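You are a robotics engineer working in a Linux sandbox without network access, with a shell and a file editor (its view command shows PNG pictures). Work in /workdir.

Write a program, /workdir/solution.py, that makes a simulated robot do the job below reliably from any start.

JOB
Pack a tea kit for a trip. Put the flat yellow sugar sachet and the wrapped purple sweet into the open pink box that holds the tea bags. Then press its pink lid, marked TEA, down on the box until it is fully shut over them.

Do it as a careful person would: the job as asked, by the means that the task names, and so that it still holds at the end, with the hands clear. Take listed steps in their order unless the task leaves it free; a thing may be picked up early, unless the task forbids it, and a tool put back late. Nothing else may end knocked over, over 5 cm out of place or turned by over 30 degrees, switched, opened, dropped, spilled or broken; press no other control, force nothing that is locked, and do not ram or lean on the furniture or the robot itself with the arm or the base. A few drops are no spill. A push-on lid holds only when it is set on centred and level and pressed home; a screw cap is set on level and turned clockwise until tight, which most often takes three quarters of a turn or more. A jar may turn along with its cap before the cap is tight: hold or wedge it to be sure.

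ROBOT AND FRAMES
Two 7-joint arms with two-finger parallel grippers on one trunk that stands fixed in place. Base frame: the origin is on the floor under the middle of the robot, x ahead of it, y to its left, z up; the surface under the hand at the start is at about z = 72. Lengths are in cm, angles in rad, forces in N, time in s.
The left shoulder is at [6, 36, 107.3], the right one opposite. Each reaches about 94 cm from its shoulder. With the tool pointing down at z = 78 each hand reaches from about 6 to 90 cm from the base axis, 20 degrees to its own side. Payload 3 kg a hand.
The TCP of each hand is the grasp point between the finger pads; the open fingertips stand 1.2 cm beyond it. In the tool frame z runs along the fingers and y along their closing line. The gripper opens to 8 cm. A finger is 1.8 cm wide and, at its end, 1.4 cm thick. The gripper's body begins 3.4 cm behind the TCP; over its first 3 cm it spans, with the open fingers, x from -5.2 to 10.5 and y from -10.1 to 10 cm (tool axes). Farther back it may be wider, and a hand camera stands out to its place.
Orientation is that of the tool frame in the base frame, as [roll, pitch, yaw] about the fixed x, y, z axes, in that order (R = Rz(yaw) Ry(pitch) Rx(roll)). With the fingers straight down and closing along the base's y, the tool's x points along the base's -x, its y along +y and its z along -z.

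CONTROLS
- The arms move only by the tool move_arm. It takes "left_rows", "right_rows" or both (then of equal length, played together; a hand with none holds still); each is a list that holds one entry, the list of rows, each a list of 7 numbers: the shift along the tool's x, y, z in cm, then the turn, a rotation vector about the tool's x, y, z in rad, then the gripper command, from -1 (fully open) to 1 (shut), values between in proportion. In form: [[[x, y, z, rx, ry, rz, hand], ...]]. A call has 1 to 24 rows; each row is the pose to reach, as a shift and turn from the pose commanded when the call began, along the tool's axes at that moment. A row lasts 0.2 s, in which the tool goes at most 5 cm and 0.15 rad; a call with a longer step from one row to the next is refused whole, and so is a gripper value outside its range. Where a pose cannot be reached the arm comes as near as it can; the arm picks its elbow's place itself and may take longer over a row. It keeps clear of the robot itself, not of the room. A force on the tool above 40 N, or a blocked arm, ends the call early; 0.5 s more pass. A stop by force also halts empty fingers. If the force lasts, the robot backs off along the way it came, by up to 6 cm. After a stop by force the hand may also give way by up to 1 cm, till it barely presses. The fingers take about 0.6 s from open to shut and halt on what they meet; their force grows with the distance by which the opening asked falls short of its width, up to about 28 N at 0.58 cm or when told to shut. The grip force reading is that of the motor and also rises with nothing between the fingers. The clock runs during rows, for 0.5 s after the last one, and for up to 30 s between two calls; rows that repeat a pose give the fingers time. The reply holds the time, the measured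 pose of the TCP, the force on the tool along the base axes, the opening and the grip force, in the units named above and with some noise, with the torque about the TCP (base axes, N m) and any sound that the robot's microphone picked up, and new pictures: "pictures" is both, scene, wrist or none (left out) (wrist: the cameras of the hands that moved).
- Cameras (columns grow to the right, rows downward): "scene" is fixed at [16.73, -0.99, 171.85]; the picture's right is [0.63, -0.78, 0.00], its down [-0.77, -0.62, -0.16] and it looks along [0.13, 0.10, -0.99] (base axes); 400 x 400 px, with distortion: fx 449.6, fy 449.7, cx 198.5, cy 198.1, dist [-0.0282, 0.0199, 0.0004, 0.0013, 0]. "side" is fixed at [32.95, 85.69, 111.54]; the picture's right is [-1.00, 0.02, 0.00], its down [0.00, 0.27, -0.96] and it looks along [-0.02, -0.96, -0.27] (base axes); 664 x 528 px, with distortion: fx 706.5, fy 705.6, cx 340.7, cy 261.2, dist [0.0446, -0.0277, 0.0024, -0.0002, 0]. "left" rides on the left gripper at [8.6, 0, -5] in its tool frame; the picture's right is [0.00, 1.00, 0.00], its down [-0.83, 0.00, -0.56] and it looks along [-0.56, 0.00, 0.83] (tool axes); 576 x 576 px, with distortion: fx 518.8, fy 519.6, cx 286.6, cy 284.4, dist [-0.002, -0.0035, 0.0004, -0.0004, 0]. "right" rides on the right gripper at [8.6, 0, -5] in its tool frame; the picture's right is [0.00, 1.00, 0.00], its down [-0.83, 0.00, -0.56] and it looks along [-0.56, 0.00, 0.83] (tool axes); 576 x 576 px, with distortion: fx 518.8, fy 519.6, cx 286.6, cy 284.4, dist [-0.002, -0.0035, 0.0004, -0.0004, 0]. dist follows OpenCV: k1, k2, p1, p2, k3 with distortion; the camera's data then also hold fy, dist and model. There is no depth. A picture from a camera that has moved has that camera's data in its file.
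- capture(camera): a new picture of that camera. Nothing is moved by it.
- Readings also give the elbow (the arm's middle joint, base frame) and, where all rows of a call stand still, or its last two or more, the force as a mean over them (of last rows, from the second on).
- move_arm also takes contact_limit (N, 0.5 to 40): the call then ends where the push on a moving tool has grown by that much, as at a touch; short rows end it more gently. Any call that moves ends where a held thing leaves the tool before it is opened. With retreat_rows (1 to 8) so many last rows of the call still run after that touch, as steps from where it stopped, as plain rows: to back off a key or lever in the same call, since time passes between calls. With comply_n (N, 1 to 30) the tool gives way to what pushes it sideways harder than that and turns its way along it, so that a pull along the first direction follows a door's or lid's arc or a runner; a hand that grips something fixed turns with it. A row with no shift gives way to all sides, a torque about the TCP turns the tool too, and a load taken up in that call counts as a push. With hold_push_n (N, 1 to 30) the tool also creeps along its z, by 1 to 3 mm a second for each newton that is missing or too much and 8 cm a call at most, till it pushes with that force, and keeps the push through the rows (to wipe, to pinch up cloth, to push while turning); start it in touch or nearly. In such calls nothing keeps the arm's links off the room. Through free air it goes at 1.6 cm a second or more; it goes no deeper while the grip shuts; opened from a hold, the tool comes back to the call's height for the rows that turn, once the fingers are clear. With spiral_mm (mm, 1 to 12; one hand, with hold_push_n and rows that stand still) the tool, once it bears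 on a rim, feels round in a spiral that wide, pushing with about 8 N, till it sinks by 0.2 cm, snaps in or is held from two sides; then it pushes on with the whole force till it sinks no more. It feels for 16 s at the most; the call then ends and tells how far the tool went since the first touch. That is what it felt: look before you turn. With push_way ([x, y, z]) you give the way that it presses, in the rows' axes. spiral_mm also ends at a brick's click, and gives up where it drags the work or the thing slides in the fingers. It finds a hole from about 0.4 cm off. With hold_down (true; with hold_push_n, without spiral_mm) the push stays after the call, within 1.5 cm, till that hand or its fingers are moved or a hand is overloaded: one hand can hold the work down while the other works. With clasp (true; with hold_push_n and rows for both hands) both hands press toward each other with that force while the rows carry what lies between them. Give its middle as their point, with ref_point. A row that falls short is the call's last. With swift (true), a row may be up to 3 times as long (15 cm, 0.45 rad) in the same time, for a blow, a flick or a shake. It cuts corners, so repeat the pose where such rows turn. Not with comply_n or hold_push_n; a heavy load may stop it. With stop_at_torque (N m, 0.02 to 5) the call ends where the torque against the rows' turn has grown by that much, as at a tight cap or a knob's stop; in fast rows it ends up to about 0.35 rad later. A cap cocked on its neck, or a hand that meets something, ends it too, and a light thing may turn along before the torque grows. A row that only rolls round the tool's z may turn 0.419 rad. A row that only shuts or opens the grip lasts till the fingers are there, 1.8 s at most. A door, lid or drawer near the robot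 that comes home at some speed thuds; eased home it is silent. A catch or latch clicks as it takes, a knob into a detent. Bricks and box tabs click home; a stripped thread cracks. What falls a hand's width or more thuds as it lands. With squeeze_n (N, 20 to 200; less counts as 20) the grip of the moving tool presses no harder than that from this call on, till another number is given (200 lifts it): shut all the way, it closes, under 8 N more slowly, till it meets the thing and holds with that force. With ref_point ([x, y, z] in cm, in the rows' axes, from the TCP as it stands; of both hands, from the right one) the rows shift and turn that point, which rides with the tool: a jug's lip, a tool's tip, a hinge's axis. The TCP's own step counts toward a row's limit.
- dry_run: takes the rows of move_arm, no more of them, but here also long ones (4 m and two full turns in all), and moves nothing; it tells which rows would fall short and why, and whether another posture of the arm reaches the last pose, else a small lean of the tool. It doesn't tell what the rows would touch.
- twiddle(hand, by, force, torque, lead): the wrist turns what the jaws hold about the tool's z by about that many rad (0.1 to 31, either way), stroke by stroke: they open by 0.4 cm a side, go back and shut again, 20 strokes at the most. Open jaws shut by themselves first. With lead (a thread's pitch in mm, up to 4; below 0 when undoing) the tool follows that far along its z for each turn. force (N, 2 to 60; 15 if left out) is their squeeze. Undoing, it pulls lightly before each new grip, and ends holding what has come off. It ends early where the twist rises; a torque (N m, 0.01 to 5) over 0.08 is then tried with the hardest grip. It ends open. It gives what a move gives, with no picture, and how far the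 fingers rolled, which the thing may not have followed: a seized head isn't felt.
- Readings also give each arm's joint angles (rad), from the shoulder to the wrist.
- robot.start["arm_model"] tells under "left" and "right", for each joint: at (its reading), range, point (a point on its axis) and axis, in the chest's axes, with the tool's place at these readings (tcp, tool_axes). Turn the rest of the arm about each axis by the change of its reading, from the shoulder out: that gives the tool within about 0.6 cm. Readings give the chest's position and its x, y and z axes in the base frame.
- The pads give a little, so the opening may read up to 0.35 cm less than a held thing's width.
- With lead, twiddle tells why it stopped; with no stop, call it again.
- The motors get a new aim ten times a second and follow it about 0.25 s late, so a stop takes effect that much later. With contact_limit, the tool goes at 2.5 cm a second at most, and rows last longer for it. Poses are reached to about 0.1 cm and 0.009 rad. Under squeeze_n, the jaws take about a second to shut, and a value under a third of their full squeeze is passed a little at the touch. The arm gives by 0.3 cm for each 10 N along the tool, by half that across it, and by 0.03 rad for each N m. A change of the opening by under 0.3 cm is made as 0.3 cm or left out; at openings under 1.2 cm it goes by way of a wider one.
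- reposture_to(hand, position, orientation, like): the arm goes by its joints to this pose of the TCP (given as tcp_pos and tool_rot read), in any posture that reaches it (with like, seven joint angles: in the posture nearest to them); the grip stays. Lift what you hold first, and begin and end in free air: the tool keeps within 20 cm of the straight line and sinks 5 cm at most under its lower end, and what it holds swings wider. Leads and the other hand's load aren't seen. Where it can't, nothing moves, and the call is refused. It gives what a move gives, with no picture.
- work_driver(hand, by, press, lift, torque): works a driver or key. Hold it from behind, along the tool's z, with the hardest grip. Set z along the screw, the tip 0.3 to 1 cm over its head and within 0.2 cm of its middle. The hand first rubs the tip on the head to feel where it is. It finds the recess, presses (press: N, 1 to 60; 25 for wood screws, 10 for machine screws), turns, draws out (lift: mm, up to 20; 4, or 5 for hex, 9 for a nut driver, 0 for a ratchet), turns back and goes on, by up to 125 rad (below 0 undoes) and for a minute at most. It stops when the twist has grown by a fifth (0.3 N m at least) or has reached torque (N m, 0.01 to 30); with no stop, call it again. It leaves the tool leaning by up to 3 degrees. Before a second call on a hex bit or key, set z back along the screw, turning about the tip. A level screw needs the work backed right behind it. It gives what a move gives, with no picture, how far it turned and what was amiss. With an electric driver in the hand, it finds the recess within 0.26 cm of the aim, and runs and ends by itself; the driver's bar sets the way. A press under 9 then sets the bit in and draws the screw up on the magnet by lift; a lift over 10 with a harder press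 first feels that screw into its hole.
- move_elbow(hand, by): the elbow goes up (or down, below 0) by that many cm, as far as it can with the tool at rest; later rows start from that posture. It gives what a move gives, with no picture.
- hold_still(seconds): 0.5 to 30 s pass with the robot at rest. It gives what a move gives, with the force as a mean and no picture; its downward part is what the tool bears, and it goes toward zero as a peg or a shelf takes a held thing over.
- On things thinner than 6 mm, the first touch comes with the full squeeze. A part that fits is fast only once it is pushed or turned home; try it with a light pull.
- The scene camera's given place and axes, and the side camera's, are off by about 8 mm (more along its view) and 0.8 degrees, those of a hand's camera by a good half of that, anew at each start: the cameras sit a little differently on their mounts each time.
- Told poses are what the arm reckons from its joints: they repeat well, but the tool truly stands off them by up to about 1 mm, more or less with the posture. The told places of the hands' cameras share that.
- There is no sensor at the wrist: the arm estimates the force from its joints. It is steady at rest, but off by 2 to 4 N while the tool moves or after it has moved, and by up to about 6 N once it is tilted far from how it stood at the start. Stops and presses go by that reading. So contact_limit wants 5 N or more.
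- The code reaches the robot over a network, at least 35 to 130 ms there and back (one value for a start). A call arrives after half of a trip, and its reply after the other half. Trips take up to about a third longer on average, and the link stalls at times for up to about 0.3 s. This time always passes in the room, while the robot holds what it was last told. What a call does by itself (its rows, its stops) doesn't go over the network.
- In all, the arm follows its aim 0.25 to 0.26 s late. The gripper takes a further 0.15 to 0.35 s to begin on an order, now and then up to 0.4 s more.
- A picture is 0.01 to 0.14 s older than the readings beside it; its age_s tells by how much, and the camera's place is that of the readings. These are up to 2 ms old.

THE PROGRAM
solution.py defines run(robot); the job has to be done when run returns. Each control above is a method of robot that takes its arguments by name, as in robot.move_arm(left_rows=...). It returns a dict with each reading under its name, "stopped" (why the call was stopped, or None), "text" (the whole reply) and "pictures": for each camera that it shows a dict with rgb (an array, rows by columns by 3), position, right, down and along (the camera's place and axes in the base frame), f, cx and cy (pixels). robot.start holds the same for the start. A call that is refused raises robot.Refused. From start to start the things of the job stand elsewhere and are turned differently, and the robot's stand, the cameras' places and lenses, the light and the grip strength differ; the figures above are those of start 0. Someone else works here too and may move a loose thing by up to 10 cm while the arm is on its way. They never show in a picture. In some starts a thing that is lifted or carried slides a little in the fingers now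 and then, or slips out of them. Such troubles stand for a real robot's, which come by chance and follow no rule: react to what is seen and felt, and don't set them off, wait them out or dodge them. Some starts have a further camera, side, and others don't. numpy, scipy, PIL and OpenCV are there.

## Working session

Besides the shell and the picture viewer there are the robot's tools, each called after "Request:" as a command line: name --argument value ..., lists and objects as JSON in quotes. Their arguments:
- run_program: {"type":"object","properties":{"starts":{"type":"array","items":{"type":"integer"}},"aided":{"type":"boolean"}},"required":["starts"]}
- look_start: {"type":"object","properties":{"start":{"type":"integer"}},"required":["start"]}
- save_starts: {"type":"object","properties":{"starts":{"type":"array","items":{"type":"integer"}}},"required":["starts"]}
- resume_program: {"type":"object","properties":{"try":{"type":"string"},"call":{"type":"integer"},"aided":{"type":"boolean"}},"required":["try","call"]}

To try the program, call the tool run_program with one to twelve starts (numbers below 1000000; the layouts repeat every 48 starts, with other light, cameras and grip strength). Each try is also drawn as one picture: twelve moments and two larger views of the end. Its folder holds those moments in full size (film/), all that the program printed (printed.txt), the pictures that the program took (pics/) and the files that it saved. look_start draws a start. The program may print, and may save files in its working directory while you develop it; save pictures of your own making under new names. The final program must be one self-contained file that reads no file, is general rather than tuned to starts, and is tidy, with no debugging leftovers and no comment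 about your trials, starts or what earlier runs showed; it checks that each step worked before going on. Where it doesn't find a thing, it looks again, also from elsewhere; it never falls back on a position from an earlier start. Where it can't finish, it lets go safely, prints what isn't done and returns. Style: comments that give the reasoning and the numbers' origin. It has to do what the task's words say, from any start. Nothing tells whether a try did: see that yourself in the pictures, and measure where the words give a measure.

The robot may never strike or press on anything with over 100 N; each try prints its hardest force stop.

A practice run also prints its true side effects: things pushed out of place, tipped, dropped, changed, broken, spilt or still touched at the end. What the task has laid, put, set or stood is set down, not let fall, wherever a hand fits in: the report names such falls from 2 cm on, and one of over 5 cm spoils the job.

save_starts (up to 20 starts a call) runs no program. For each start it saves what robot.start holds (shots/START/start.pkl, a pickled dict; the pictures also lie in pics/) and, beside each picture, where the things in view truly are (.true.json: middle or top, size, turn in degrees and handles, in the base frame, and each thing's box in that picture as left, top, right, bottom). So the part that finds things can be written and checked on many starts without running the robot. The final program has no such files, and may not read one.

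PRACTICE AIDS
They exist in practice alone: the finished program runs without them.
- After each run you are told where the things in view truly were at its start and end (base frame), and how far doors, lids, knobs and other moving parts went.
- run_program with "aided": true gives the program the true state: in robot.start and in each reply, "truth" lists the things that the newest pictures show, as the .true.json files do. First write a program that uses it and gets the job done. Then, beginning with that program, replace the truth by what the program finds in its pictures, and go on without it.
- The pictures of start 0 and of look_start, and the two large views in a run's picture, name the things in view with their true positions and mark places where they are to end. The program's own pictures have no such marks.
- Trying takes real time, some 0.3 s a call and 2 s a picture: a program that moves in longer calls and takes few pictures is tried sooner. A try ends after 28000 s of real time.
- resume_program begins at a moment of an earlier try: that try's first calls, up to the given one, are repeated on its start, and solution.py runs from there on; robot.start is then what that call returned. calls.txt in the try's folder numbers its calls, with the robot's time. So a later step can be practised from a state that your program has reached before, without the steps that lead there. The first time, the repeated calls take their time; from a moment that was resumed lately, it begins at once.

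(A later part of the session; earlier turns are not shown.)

Request:
run_program --starts '[7007,8008,9009,10010,11011,12012,13013,14014,15015,16016,17017,18018]'

```text
start 7007: the program ran to its end; ended at 264 s after 150 calls; force stops 0; side effects: none; picture: runs/061_start7007/film.png
truly, at the start (base frame, cm): yellow sugar sachet middle [50.0, -20.0, 72.3]; pink tea box top [54.1, 5.2, 72.3], turned 65.0 degrees; wrapped sweet middle [54.9, -25.7, 72.5], turned 84.0 degrees; pink tea box middle [54.1, 5.2, 74.3], turned 65.0 degrees; pink tea box lid middle [49.0, 19.0, 72.5], turned -90.0 degrees; tea bag middle [54.1, 5.2, 74.4]; tea bag middle [54.1, 5.2, 73.6]; gold-banded cup middle [64.2, 17.8, 75.5], turned 165.0 degrees; tea bag middle [54.1, 5.2, 72.8]; pink sugar box lid middle [71.5, -15.0, 76.5], turned 28.0 degrees; gold-banded cup middle [66.6, 7.6, 75.5], turned 175.0 degrees; pink sugar box middle [71.5, -15.0, 74.3], turned 28.0 degrees; sponge middle [67.0, -38.0, 73.6]; water bottle middle [80.0, -41.0, 82.6], turned -90.0 degrees; kettle base contact middle [91.5, -18.0, 74.6], slid to -0.0 (shut 0.0, open 0.4)
truly, at the end (base frame, cm): yellow sugar sachet middle [54.0, 5.1, 75.0]; pink tea box top [54.0, 5.1, 72.3], turned 65.0 degrees; wrapped sweet middle [52.3, 4.0, 75.4], turned 125.0 degrees; pink tea box middle [54.0, 5.1, 74.3], turned 65.0 degrees; teaspoon middle [69.0, -51.0, 72.7], turned -1.0 degrees; teaspoon middle [70.0, -56.0, 72.7], turned 3.0 degrees; sponge middle [67.0, -38.0, 73.6]
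truly, parts that move: kettle base contact slides from 0 (shut) to 4 (open) mm: -0 at the start, -0 to -0 on the way, -0 at the end
Done: the sachet and the sweet are in the tea box and its lid is shut.

start 8008: the program ran to its end; ended at 254 s after 143 calls; force stops 0; side effects: none; picture: runs/061_start8008/film.png
truly, at the start (base frame, cm): yellow sugar sachet middle [40.0, -5.0, 72.3]; pink tea box top [44.0, 13.9, 72.3], turned 165.0 degrees; wrapped sweet middle [32.4, 8.3, 72.5], turned -54.0 degrees; pink tea box middle [44.0, 13.9, 74.3], turned 165.0 degrees; pink sugar box lid middle [61.5, 0.0, 76.5], turned 28.0 degrees; pink sugar box middle [61.5, 0.0, 74.3], turned 28.0 degrees; pink tea box lid middle [39.0, 34.0, 72.5], turned -90.0 degrees; gold-banded cup middle [54.2, 32.8, 75.5], turned 165.0 degrees; water bottle middle [70.0, -26.0, 82.6], turned -90.0 degrees; gold-banded cup middle [56.6, 22.6, 75.5], turned 175.0 degrees; kettle base contact middle [81.5, -3.0, 74.6], slid to -0.0 (shut 0.0, open 0.4); tea bag middle [44.0, 13.9, 74.4]; tea bag middle [44.0, 13.9, 73.6]; sponge middle [57.0, -23.0, 73.6]; black napkin holder middle [72.5, 16.5, 75.7], turned -140.0 degrees; black kettle base middle [81.5, -3.0, 73.2], turned -90.0 degrees
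truly, at the end (base frame, cm): yellow sugar sachet middle [44.0, 13.8, 75.1]; pink tea box top [44.0, 13.9, 72.3], turned 165.0 degrees; wrapped sweet middle [45.3, 12.4, 75.4], turned -135.0 degrees; pink tea box middle [44.0, 13.9, 74.3], turned 165.0 degrees; gold-banded cup middle [54.2, 32.8, 75.5], turned 165.0 degrees
truly, parts that move: kettle base contact slides from 0 (shut) to 4 (open) mm: -0 at the start, -0 to -0 on the way, -0 at the end
Done: the sachet and the sweet are in the tea box and its lid is shut.

start 9009: the program ran to its end; ended at 254 s after 144 calls; force stops 0; side effects: none; picture: runs/061_start9009/film.png
truly, at the start (base frame, cm): yellow sugar sachet middle [40.0, -10.0, 72.3]; pink tea box top [45.0, 3.5, 72.3], turned 175.0 degrees; wrapped sweet middle [23.6, -13.1, 72.5], turned -82.0 degrees; pink tea box middle [45.0, 3.5, 74.3], turned 175.0 degrees; lid middle [70.0, -31.0, 93.0], turned -90.0 degrees; gold-banded cup middle [54.2, 27.8, 75.5], turned 165.0 degrees; water bottle middle [70.0, -31.0, 82.6], turned -90.0 degrees; pink sugar box lid middle [61.5, -5.0, 76.5], turned 28.0 degrees; gold-banded cup middle [56.6, 17.6, 75.5], turned 175.0 degrees; sponge middle [57.0, -28.0, 73.6]; pink sugar box middle [61.5, -5.0, 74.3], turned 28.0 degrees; pink tea box lid middle [39.0, 29.0, 72.5], turned -90.0 degrees; small paper scrap middle [70.4, 42.7, 72.1], its own corners [[69.9, 43.8, 72.1], [69.9, 41.6, 72.1], [70.9, 41.6, 72.1], [70.9, 43.8, 72.0]], 100% lying open; kettle base contact middle [81.5, -8.0, 74.6], slid to -0.0 (shut 0.0, open 0.4); black kettle base middle [81.5, -8.0, 73.2], turned -90.0 degrees; black napkin holder middle [72.5, 11.5, 75.7], turned -140.0 degrees
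truly, at the end (base frame, cm): yellow sugar sachet middle [45.0, 3.4, 75.0]; pink tea box top [45.0, 3.4, 72.3], turned 175.0 degrees; wrapped sweet middle [46.5, 2.2, 75.4], turned -121.0 degrees; pink tea box middle [45.0, 3.4, 74.3], turned 175.0 degrees; teaspoon middle [60.0, -46.0, 72.7], turned 3.0 degrees; teaspoon middle [59.0, -41.0, 72.7], turned -1.0 degrees; lid middle [70.0, -31.0, 93.0], turned -90.0 degrees; gold-banded cup middle [54.2, 27.8, 75.5], turned 165.0 degrees
truly, parts that move: kettle base contact slides from 0 (shut) to 4 (open) mm: -0 at the start, -0 to -0 on the way, -0 at the end
Done: the sachet and the sweet are in the tea box and its lid is shut.

start 10010: the program ran to its end; ended at 347 s after 193 calls; force stops 0; side effects: none; picture: runs/061_start10010/film.png
truly, at the start (base frame, cm): yellow sugar sachet middle [45.0, -10.0, 72.3]; pink tea box top [50.5, 11.7, 72.3], turned -70.0 degrees; wrapped sweet middle [49.1, -19.9, 72.5], turned 72.0 degrees; pink tea box middle [50.5, 11.7, 74.3], turned -70.0 degrees; gold-banded cup middle [59.2, 27.8, 75.5], turned 165.0 degrees; lid middle [75.0, -31.0, 93.0], turned -90.0 degrees; gold-banded cup middle [61.6, 17.6, 75.5], turned 175.0 degrees; tea bag middle [50.5, 11.7, 74.4]; pink tea box lid middle [44.0, 29.0, 72.5], turned -90.0 degrees; tea bag middle [50.5, 11.7, 73.6]; tea bag middle [50.5, 11.7, 72.8]; pink sugar box lid middle [66.5, -5.0, 76.5], turned 28.0 degrees; sponge middle [62.0, -28.0, 73.6]; pink sugar box middle [66.5, -5.0, 74.3], turned 28.0 degrees; water bottle middle [75.0, -31.0, 82.6], turned -90.0 degrees; black napkin holder middle [77.5, 11.5, 75.7], turned -140.0 degrees
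truly, at the end (base frame, cm): yellow sugar sachet middle [50.3, 11.4, 75.1]; pink tea box top [50.3, 11.5, 72.3], turned -70.0 degrees; wrapped sweet middle [49.8, 9.5, 75.3], turned 173.0 degrees; pink tea box middle [50.3, 11.5, 74.3], turned -70.0 degrees; teaspoon middle [65.0, -46.0, 72.7], turned 3.0 degrees
truly, parts that move: kettle base contact slides from 0 (shut) to 4 (open) mm: -0 at the start, -0 to -0 on the way, -0 at the end
Setback: the left arm was stopped: stopped in row 4 (left hand): the held thing left the tool; the commanded pose is now the measured one.
Setback: the lid has to be laid down and taken anew.
Done: the sachet and the sweet are in the tea box and its lid is shut.

start 11011: the program ran to its end; ended at 258 s after 138 calls; force stops 0; side effects: none; picture: runs/061_start11011/film.png
truly, at the start (base frame, cm): yellow sugar sachet middle [45.0, -15.0, 72.3]; pink tea box top [34.9, 10.1, 72.3], turned -37.0 degrees; wrapped sweet middle [34.6, -1.0, 72.5], turned -71.0 degrees; pink tea box middle [34.9, 10.1, 74.3], turned -37.0 degrees; pink sugar box lid middle [66.5, -10.0, 76.5], turned 28.0 degrees; pink sugar box middle [66.5, -10.0, 74.3], turned 28.0 degrees; gold-banded cup middle [59.2, 22.8, 75.5], turned 165.0 degrees; pink tea box lid middle [44.0, 24.0, 72.5], turned -90.0 degrees; sponge middle [62.0, -33.0, 73.6]; gold-banded cup middle [61.6, 12.6, 75.5], turned 175.0 degrees; water bottle middle [75.0, -36.0, 82.6], turned -90.0 degrees; black napkin holder middle [77.5, 6.5, 75.7], turned -140.0 degrees; kettle base contact middle [86.5, -13.0, 74.6], slid to -0.0 (shut 0.0, open 0.4); black kettle base middle [86.5, -13.0, 73.2], turned -90.0 degrees; tea bag middle [34.9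, 10.1, 74.4]; tea bag middle [34.9, 10.1, 73.6]
truly, at the end (base frame, cm): yellow sugar sachet middle [35.1, 10.2, 75.0]; pink tea box top [35.1, 10.3, 72.3], turned -37.0 degrees; wrapped sweet middle [35.8, 8.3, 75.3], turned -154.0 degrees; pink tea box middle [35.1, 10.3, 74.3], turned -37.0 degrees; teaspoon middle [65.0, -51.0, 72.7], turned 3.0 degrees; teaspoon middle [64.0, -46.0, 72.7], turned -1.0 degrees; sponge middle [62.0, -33.0, 73.6]
truly, parts that move: kettle base contact slides from 0 (shut) to 4 (open) mm: -0 at the start, -0 to -0 on the way, -0 at the end
Done: the sachet and the sweet are in the tea box and its lid is shut.

start 12012: the program ran to its end; ended at 278 s after 154 calls; force stops 0; side effects: none; picture: runs/061_start12012/film.png
truly, at the start (base frame, cm): yellow sugar sachet middle [40.0, -15.0, 72.3]; pink tea box top [47.8, -5.7, 72.3], turned 155.0 degrees; wrapped sweet middle [31.9, -24.8, 72.5], turned -29.0 degrees; pink tea box middle [47.8, -5.7, 74.3], turned 155.0 degrees; lid middle [70.0, -36.0, 93.0], turned -90.0 degrees; sponge middle [57.0, -33.0, 73.6]; water bottle middle [70.0, -36.0, 82.6], turned -90.0 degrees; teaspoon middle [59.0, -46.0, 72.7], turned -1.0 degrees; gold-banded cup middle [56.6, 12.6, 75.5], turned 175.0 degrees; gold-banded cup middle [54.2, 22.8, 75.5], turned 165.0 degrees; pink sugar box lid middle [61.5, -10.0, 76.5], turned 28.0 degrees; teaspoon middle [60.0, -51.0, 72.7], turned 3.0 degrees; pink sugar box middle [61.5, -10.0, 74.3], turned 28.0 degrees; tea bag middle [47.8, -5.7, 74.4]; pink tea box lid middle [39.0, 24.0, 72.5], turned -90.0 degrees; black napkin holder middle [72.5, 6.5, 75.7], turned -140.0 degrees
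truly, at the end (base frame, cm): yellow sugar sachet middle [47.7, -6.0, 75.0]; pink tea box top [47.7, -6.0, 72.3], turned 156.0 degrees; wrapped sweet middle [48.7, -7.6, 75.4], turned -145.0 degrees; pink tea box middle [47.7, -6.0, 74.3], turned 156.0 degrees; teaspoon middle [60.0, -51.0, 72.7], turned 3.0 degrees; teaspoon middle [59.0, -46.0, 72.7], turned -1.0 degrees; lid middle [70.0, -36.0, 93.0], turned -90.0 degrees; sponge middle [57.0, -33.0, 73.6]; water bottle middle [70.0, -36.0, 82.6], turned -90.0 degrees
truly, parts that move: kettle base contact slides from 0 (shut) to 4 (open) mm: -0 at the start, -0 to -0 on the way, -0 at the end
Done: the sachet and the sweet are in the tea box and its lid is shut.

start 13013: the program ran to its end; ended at 248 s after 140 calls; force stops 0; side effects: none; picture: runs/061_start13013/film.png
truly, at the start (base frame, cm): yellow sugar sachet middle [45.0, -15.0, 72.3]; pink tea box top [40.7, 4.2, 72.3], turned -12.0 degrees; wrapped sweet middle [31.0, 7.2, 72.5], turned -134.0 degrees; pink tea box middle [40.7, 4.2, 74.3], turned -12.0 degrees; pink sugar box lid middle [66.5, -10.0, 76.5], turned 28.0 degrees; sponge middle [62.0, -33.0, 73.6]; pink sugar box middle [66.5, -10.0, 74.3], turned 28.0 degrees; water bottle middle [75.0, -36.0, 82.6], turned -90.0 degrees; gold-banded cup middle [59.2, 22.8, 75.5], turned 165.0 degrees; pink tea box lid middle [44.0, 24.0, 72.5], turned -90.0 degrees; gold-banded cup middle [61.6, 12.6, 75.5], turned 175.0 degrees; teaspoon middle [64.0, -46.0, 72.7], turned -1.0 degrees; tea bag middle [40.7, 4.2, 74.4]; tea bag middle [40.7, 4.2, 73.6]; tea bag middle [40.7, 4.2, 72.8]; kettle base contact middle [86.5, -13.0, 74.6], slid to -0.0 (shut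 0.0, open 0.4)
truly, at the end (base frame, cm): yellow sugar sachet middle [40.7, 4.2, 75.1]; pink tea box top [40.7, 4.3, 72.3], turned -13.0 degrees; wrapped sweet middle [42.1, 2.8, 75.4], turned -130.0 degrees; pink tea box middle [40.7, 4.3, 74.3], turned -13.0 degrees; teaspoon middle [65.0, -51.0, 72.7], turned 3.0 degrees; teaspoon middle [64.0, -46.0, 72.7], turned -1.0 degrees; sponge middle [62.0, -33.0, 73.6]
truly, parts that move: kettle base contact slides from 0 (shut) to 4 (open) mm: -0 at the start, -0 to -0 on the way, -0 at the end
Done: the sachet and the sweet are in the tea box and its lid is shut.

start 14014: the program ran to its end; ended at 249 s after 137 calls; force stops 0; side effects: none; picture: runs/061_start14014/film.png
truly, at the start (base frame, cm): yellow sugar sachet middle [45.0, -15.0, 72.3]; pink tea box top [32.6, 11.5, 72.3], turned 11.0 degrees; wrapped sweet middle [41.2, 14.4, 72.5], turned 7.0 degrees; pink tea box middle [32.6, 11.5, 74.3], turned 11.0 degrees; gold-banded cup middle [59.2, 22.9, 75.5], turned 165.0 degrees; pink tea box lid middle [44.0, 24.0, 72.5], turned -90.0 degrees; tea bag middle [32.6, 11.5, 74.4]; tea bag middle [32.6, 11.5, 73.6]; tea bag middle [32.6, 11.5, 72.8]; gold-banded cup middle [61.6, 12.6, 75.5], turned 175.0 degrees; pink sugar box lid middle [66.5, -10.0, 76.5], turned 28.0 degrees; small paper scrap middle [75.4, 37.7, 72.1], its own corners [[74.9, 38.8, 72.1], [74.9, 36.6, 72.1], [75.9, 36.6, 72.1], [75.9, 38.8, 72.0]], 100% lying open; pink sugar box middle [66.5, -10.0, 74.3], turned 28.0 degrees
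truly, at the end (base frame, cm): yellow sugar sachet middle [32.6, 11.7, 75.1]; pink tea box top [32.6, 11.6, 72.3], turned 11.0 degrees; wrapped sweet middle [30.8, 12.4, 75.4], turned -107.0 degrees; pink tea box middle [32.6, 11.6, 74.3], turned 11.0 degrees; teaspoon middle [65.0, -51.0, 72.7], turned 3.0 degrees; teaspoon middle [64.0, -46.0, 72.7], turned -1.0 degrees; sponge middle [62.0, -33.0, 73.6]
Done: the sachet and the sweet are in the tea box and its lid is shut.

start 15015: the program ran to its end; ended at 255 s after 138 calls; force stops 0; side effects: none; picture: runs/061_start15015/film.png
truly, at the start (base frame, cm): yellow sugar sachet middle [45.0, -15.0, 72.3]; pink tea box top [36.8, 8.8, 72.3], turned 3.0 degrees; wrapped sweet middle [47.1, -3.2, 72.5], turned 87.0 degrees; pink tea box middle [36.8, 8.8, 74.3], turned 3.0 degrees; lid middle [75.0, -36.0, 93.0], turned -90.0 degrees; gold-banded cup middle [59.2, 22.8, 75.5], turned 165.0 degrees; pink tea box lid middle [44.0, 24.0, 72.5], turned -90.0 degrees; gold-banded cup middle [61.6, 12.6, 75.5], turned 175.0 degrees; pink sugar box lid middle [66.5, -10.0, 76.5], turned 28.0 degrees; tea bag middle [36.8, 8.8, 74.4]; tea bag middle [36.8, 8.8, 73.6]; tea bag middle [36.8, 8.8, 72.8]; pink sugar box middle [66.5, -10.0, 74.3], turned 28.0 degrees; water bottle middle [75.0, -36.0, 82.6], turned -90.0 degrees; sponge middle [62.0, -33.0, 73.6]; small paper scrap middle [75.4, 37.7, 72.1], its own corners [[74.9, 38.8, 72.1], [74.9, 36.6, 72.1], [75.9, 36.6, 72.1], [75.9, 38.8, 72.0]], 100% lying open
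truly, at the end (base frame, cm): yellow sugar sachet middle [36.7, 8.8, 75.1]; pink tea box top [36.8, 8.8, 72.3], turned 3.0 degrees; wrapped sweet middle [35.1, 9.8, 75.4], turned 64.0 degrees; pink tea box middle [36.8, 8.8, 74.3], turned 3.0 degrees; teaspoon middle [65.0, -51.0, 72.7], turned 3.0 degrees; teaspoon middle [64.0, -46.0, 72.7], turned -1.0 degrees; sponge middle [62.0, -33.0, 73.6]
truly, parts that move: kettle base contact slides from 0 (shut) to 4 (open) mm: -0 at the start, -0 to -0 on the way, -0 at the end
Done: the sachet and the sweet are in the tea box and its lid is shut.

start 16016: the program ran to its end; ended at 270 s after 153 calls; force stops 0; side effects: none; picture: runs/061_start16016/film.png
truly, at the start (base frame, cm): yellow sugar sachet middle [35.0, -5.0, 72.3]; pink tea box top [34.1, 22.7, 72.3], turned 159.0 degrees; wrapped sweet middle [36.3, -13.5, 72.5], turned 48.0 degrees; pink tea box middle [34.1, 22.7, 74.3], turned 159.0 degrees; gold-banded cup middle [49.2, 32.9, 75.5], turned 165.0 degrees; pink tea box lid middle [34.0, 34.0, 72.5], turned -90.0 degrees; pink sugar box lid middle [56.5, 0.0, 76.5], turned 28.0 degrees; tea bag middle [34.1, 22.7, 74.4]; gold-banded cup middle [51.6, 22.6, 75.5], turned 175.0 degrees; pink sugar box middle [56.5, 0.0, 74.3], turned 28.0 degrees; small paper scrap middle [65.4, 47.7, 72.1], its own corners [[64.9, 48.8, 72.1], [64.9, 46.6, 72.1], [65.9, 46.6, 72.1], [65.9, 48.8, 72.0]], 100% lying open; black napkin holder middle [67.5, 16.5, 75.7], turned -140.0 degrees; sponge middle [52.0, -23.0, 73.6]; kettle base contact middle [76.5, -3.0, 74.6], slid to -0.0 (shut 0.0, open 0.4); black kettle base middle [76.5, -3.0, 73.2], turned -90.0 degrees
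truly, at the end (base frame, cm): yellow sugar sachet middle [34.2, 22.9, 75.0]; pink tea box top [34.2, 22.9, 72.3], turned 159.0 degrees; wrapped sweet middle [35.3, 21.3, 75.4], turned 41.0 degrees; pink tea box middle [34.2, 22.9, 74.3], turned 159.0 degrees; teaspoon middle [55.0, -41.0, 72.7], turned 3.0 degrees; gold-banded cup middle [49.2, 32.9, 75.5], turned 165.0 degrees; small paper scrap middle [65.4, 47.7, 72.1], its own corners [[64.9, 48.8, 72.1], [64.9, 46.6, 72.1], [65.9, 46.6, 72.1], [65.9, 48.8, 72.0]], 100% lying open; teaspoon middle [54.0, -36.0, 72.7], turned -1.0 degrees
truly, parts that move: kettle base contact slides from 0 (shut) to 4 (open) mm: -0 at the start, -0 to -0 on the way, -0 at the end
Done: the sachet and the sweet are in the tea box and its lid is shut.

start 17017: the program ran to its end; ended at 253 s after 143 calls; force stops 0; side effects: none; picture: runs/061_start17017/film.png
truly, at the start (base frame, cm): yellow sugar sachet middle [35.0, -10.0, 72.3]; pink tea box top [36.0, 16.1, 72.3], turned 102.0 degrees; wrapped sweet middle [22.8, 19.0, 72.5], turned -98.0 degrees; pink tea box middle [36.0, 16.1, 74.3], turned 102.0 degrees; pink sugar box lid middle [56.5, -5.0, 76.5], turned 28.0 degrees; black napkin holder middle [67.5, 11.5, 75.7], turned -140.0 degrees; kettle base contact middle [76.5, -8.0, 74.6], slid to -0.0 (shut 0.0, open 0.4); gold-banded cup middle [51.6, 17.6, 75.5], turned 175.0 degrees; gold-banded cup middle [49.2, 27.9, 75.5], turned 165.0 degrees; black kettle base middle [76.5, -8.0, 73.2], turned -90.0 degrees; pink tea box lid middle [34.0, 29.0, 72.5], turned -90.0 degrees; tea bag middle [36.0, 16.1, 74.4]; tea bag middle [36.0, 16.1, 73.6]; sponge middle [52.0, -28.0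, 73.6]; small paper scrap middle [65.4, 42.7, 72.1], its own corners [[64.9, 43.8, 72.1], [64.9, 41.6, 72.1], [65.9, 41.6, 72.1], [65.9, 43.8, 72.0]], 100% lying open
truly, at the end (base frame, cm): yellow sugar sachet middle [36.0, 16.1, 75.1]; pink tea box top [36.0, 16.1, 72.3], turned 102.0 degrees; wrapped sweet middle [35.3, 14.3, 75.3], turned -20.0 degrees; pink tea box middle [36.0, 16.1, 74.3], turned 102.0 degrees; teaspoon middle [55.0, -46.0, 72.7], turned 3.0 degrees; small paper scrap middle [65.4, 42.7, 72.1], its own corners [[64.9, 43.8, 72.1], [64.9, 41.6, 72.1], [65.9, 41.6, 72.1], [65.9, 43.8, 72.0]], 100% lying open; gold-banded cup middle [49.2, 27.9, 75.5], turned 165.0 degrees; sponge middle [52.0, -28.0, 73.6]
truly, parts that move: kettle base contact slides from 0 (shut) to 4 (open) mm: -0 at the start, -0 to -0 on the way, -0 at the end
Done: the sachet and the sweet are in the tea box and its lid is shut.

start 18018: the program ran to its end; ended at 321 s after 180 calls; force stops 0; side effects: none; picture: runs/061_start18018/film.png
truly, at the start (base frame, cm): yellow sugar sachet middle [40.0, -5.0, 72.3]; pink tea box top [32.9, 13.6, 72.3], turned -169.0 degrees; wrapped sweet middle [50.9, 14.7, 72.5], turned 138.0 degrees; pink tea box middle [32.9, 13.6, 74.3], turned -169.0 degrees; gold-banded cup middle [54.2, 32.9, 75.5], turned 165.0 degrees; pink sugar box lid middle [61.5, 0.0, 76.5], turned 28.0 degrees; pink tea box lid middle [39.0, 34.0, 72.5], turned -90.0 degrees; tea bag middle [32.9, 13.6, 74.4]; pink sugar box middle [61.5, 0.0, 74.3], turned 28.0 degrees; small paper scrap middle [70.4, 47.7, 72.1], its own corners [[69.9, 48.8, 72.1], [69.9, 46.6, 72.1], [70.9, 46.6, 72.1], [70.9, 48.8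, 72.0]], 100% lying open; sponge middle [57.0, -23.0, 73.6]; gold-banded cup middle [56.6, 22.6, 75.5], turned 175.0 degrees
truly, at the end (base frame, cm): yellow sugar sachet middle [32.7, 13.9, 75.0]; pink tea box top [32.7, 13.8, 72.3], turned -169.0 degrees; wrapped sweet middle [30.9, 14.6, 75.4], turned 73.0 degrees; pink tea box middle [32.7, 13.8, 74.3], turned -169.0 degrees; gold-banded cup middle [54.2, 32.9, 75.5], turned 165.0 degrees
Setback: the sweet has to be laid down and taken anew.
Done: the sachet and the sweet are in the tea box and its lid is shut.
```

```bash
cd /workdir && cat tools/lastpics.py && python3 tools/lastpics.py 061 && ls runs/061_start7007 runs/061_start7007/film
```

```text
import sys,glob,cv2,numpy as np
rows=[]
for run in sorted(glob.glob(f'/workdir/runs/{sys.argv[1]}*')):
    pics=sorted(p for p in glob.glob(run+'/pics/*.png') if 'left' in p or 'right' in p)
    a=cv2.imread(pics[-1]); a=cv2.resize(a,(300,300),interpolation=cv2.INTER_AREA)
    f=cv2.imread(run+'/film.png')[600:1000,120:520]; f=cv2.resize(f,(300,300),interpolation=cv2.INTER_AREA)
    t=np.hstack([a,f]); cv2.putText(t,run.split('/')[-1],(4,16),0,0.55,(0,255,255),1); rows.append(t)
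while len(rows)%3: rows.append(rows[0]*0)
cv2.imwrite('/workdir/tmp/a.png',np.vstack([np.hstack(rows[i:i+3]) for i in range(0,len(rows),3)]))
runs/061_start7007:
calls.txt
film
film.png
pics
printed.txt
solution.py

runs/061_start7007/film:
00_0s.png
01_12s.png
02_29s.png
03_53s.png
04_71s.png
05_89s.png
06_112s.png
07_131s.png
08_161s.png
09_193s.png
10_234s.png
11_264s.png
```

View /workdir/tmp/a.png

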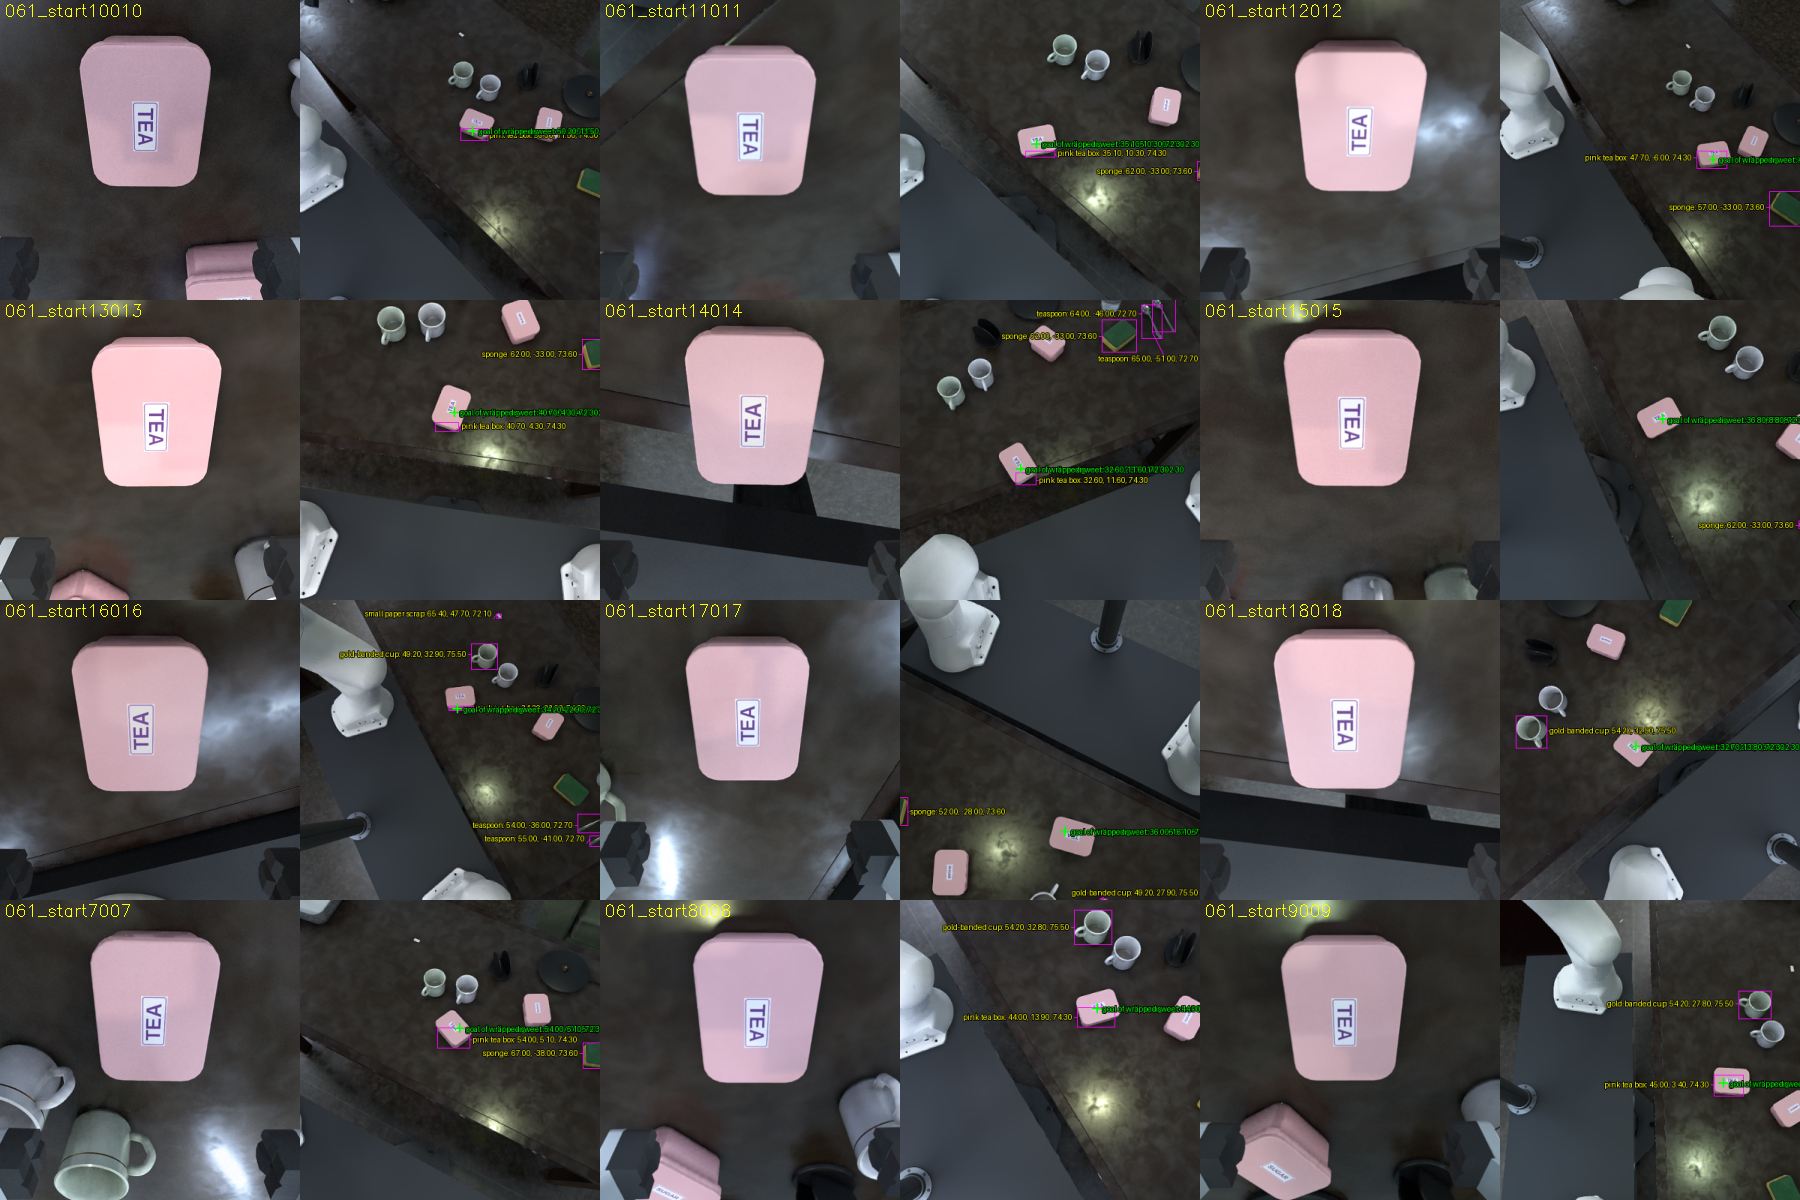

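```bash
cd /workdir && for d in runs/061_*; do echo "$d: clicks $(grep -ci 'click' $d/calls.txt) thuds $(grep -ci 'thud' $d/calls.txt)"; done; tail -30 runs/061_start7007/calls.txt | cut -c1-260
```

```text
runs/061_start10010: clicks 0 thuds 0
runs/061_start11011: clicks 0 thuds 0
runs/061_start12012: clicks 0 thuds 0
runs/061_start13013: clicks 0 thuds 0
runs/061_start14014: clicks 0 thuds 0
runs/061_start15015: clicks 0 thuds 0
runs/061_start16016: clicks 0 thuds 0
runs/061_start17017: clicks 0 thuds 0
runs/061_start18018: clicks 0 thuds 0
runs/061_start7007: clicks 0 thuds 0
runs/061_start8008: clicks 0 thuds 0
runs/061_start9009: clicks 0 thuds 0
121 211.8 s move_arm
122 214.0 s reposture_to
123 214.8 s move_arm
124 220.9 s move_arm
125 221.8 s move_arm
126 224.0 s move_arm
127 224.8 s move_arm
128 227.5 s move_arm
129 229.7 s move_arm
130 231.1 s move_arm
131 231.9 s move_arm
132 233.6 s move_arm
133 234.4 s move_arm
134 235.5 s move_arm
135 237.0 s move_arm
136 237.8 s move_arm
137 238.8 s move_arm
138 239.6 s move_arm
139 240.5 s move_arm
140 241.3 s move_arm
141 247.0 s move_arm
142 247.8 s move_arm
143 253.0 s move_arm
144 254.0 s move_arm
145 255.2 s move_arm
146 256.4 s move_arm
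147 257.2 s move_arm
148 258.1 s move_arm
149 259.8 s move_arm
150 263.7 s reposture_to
```

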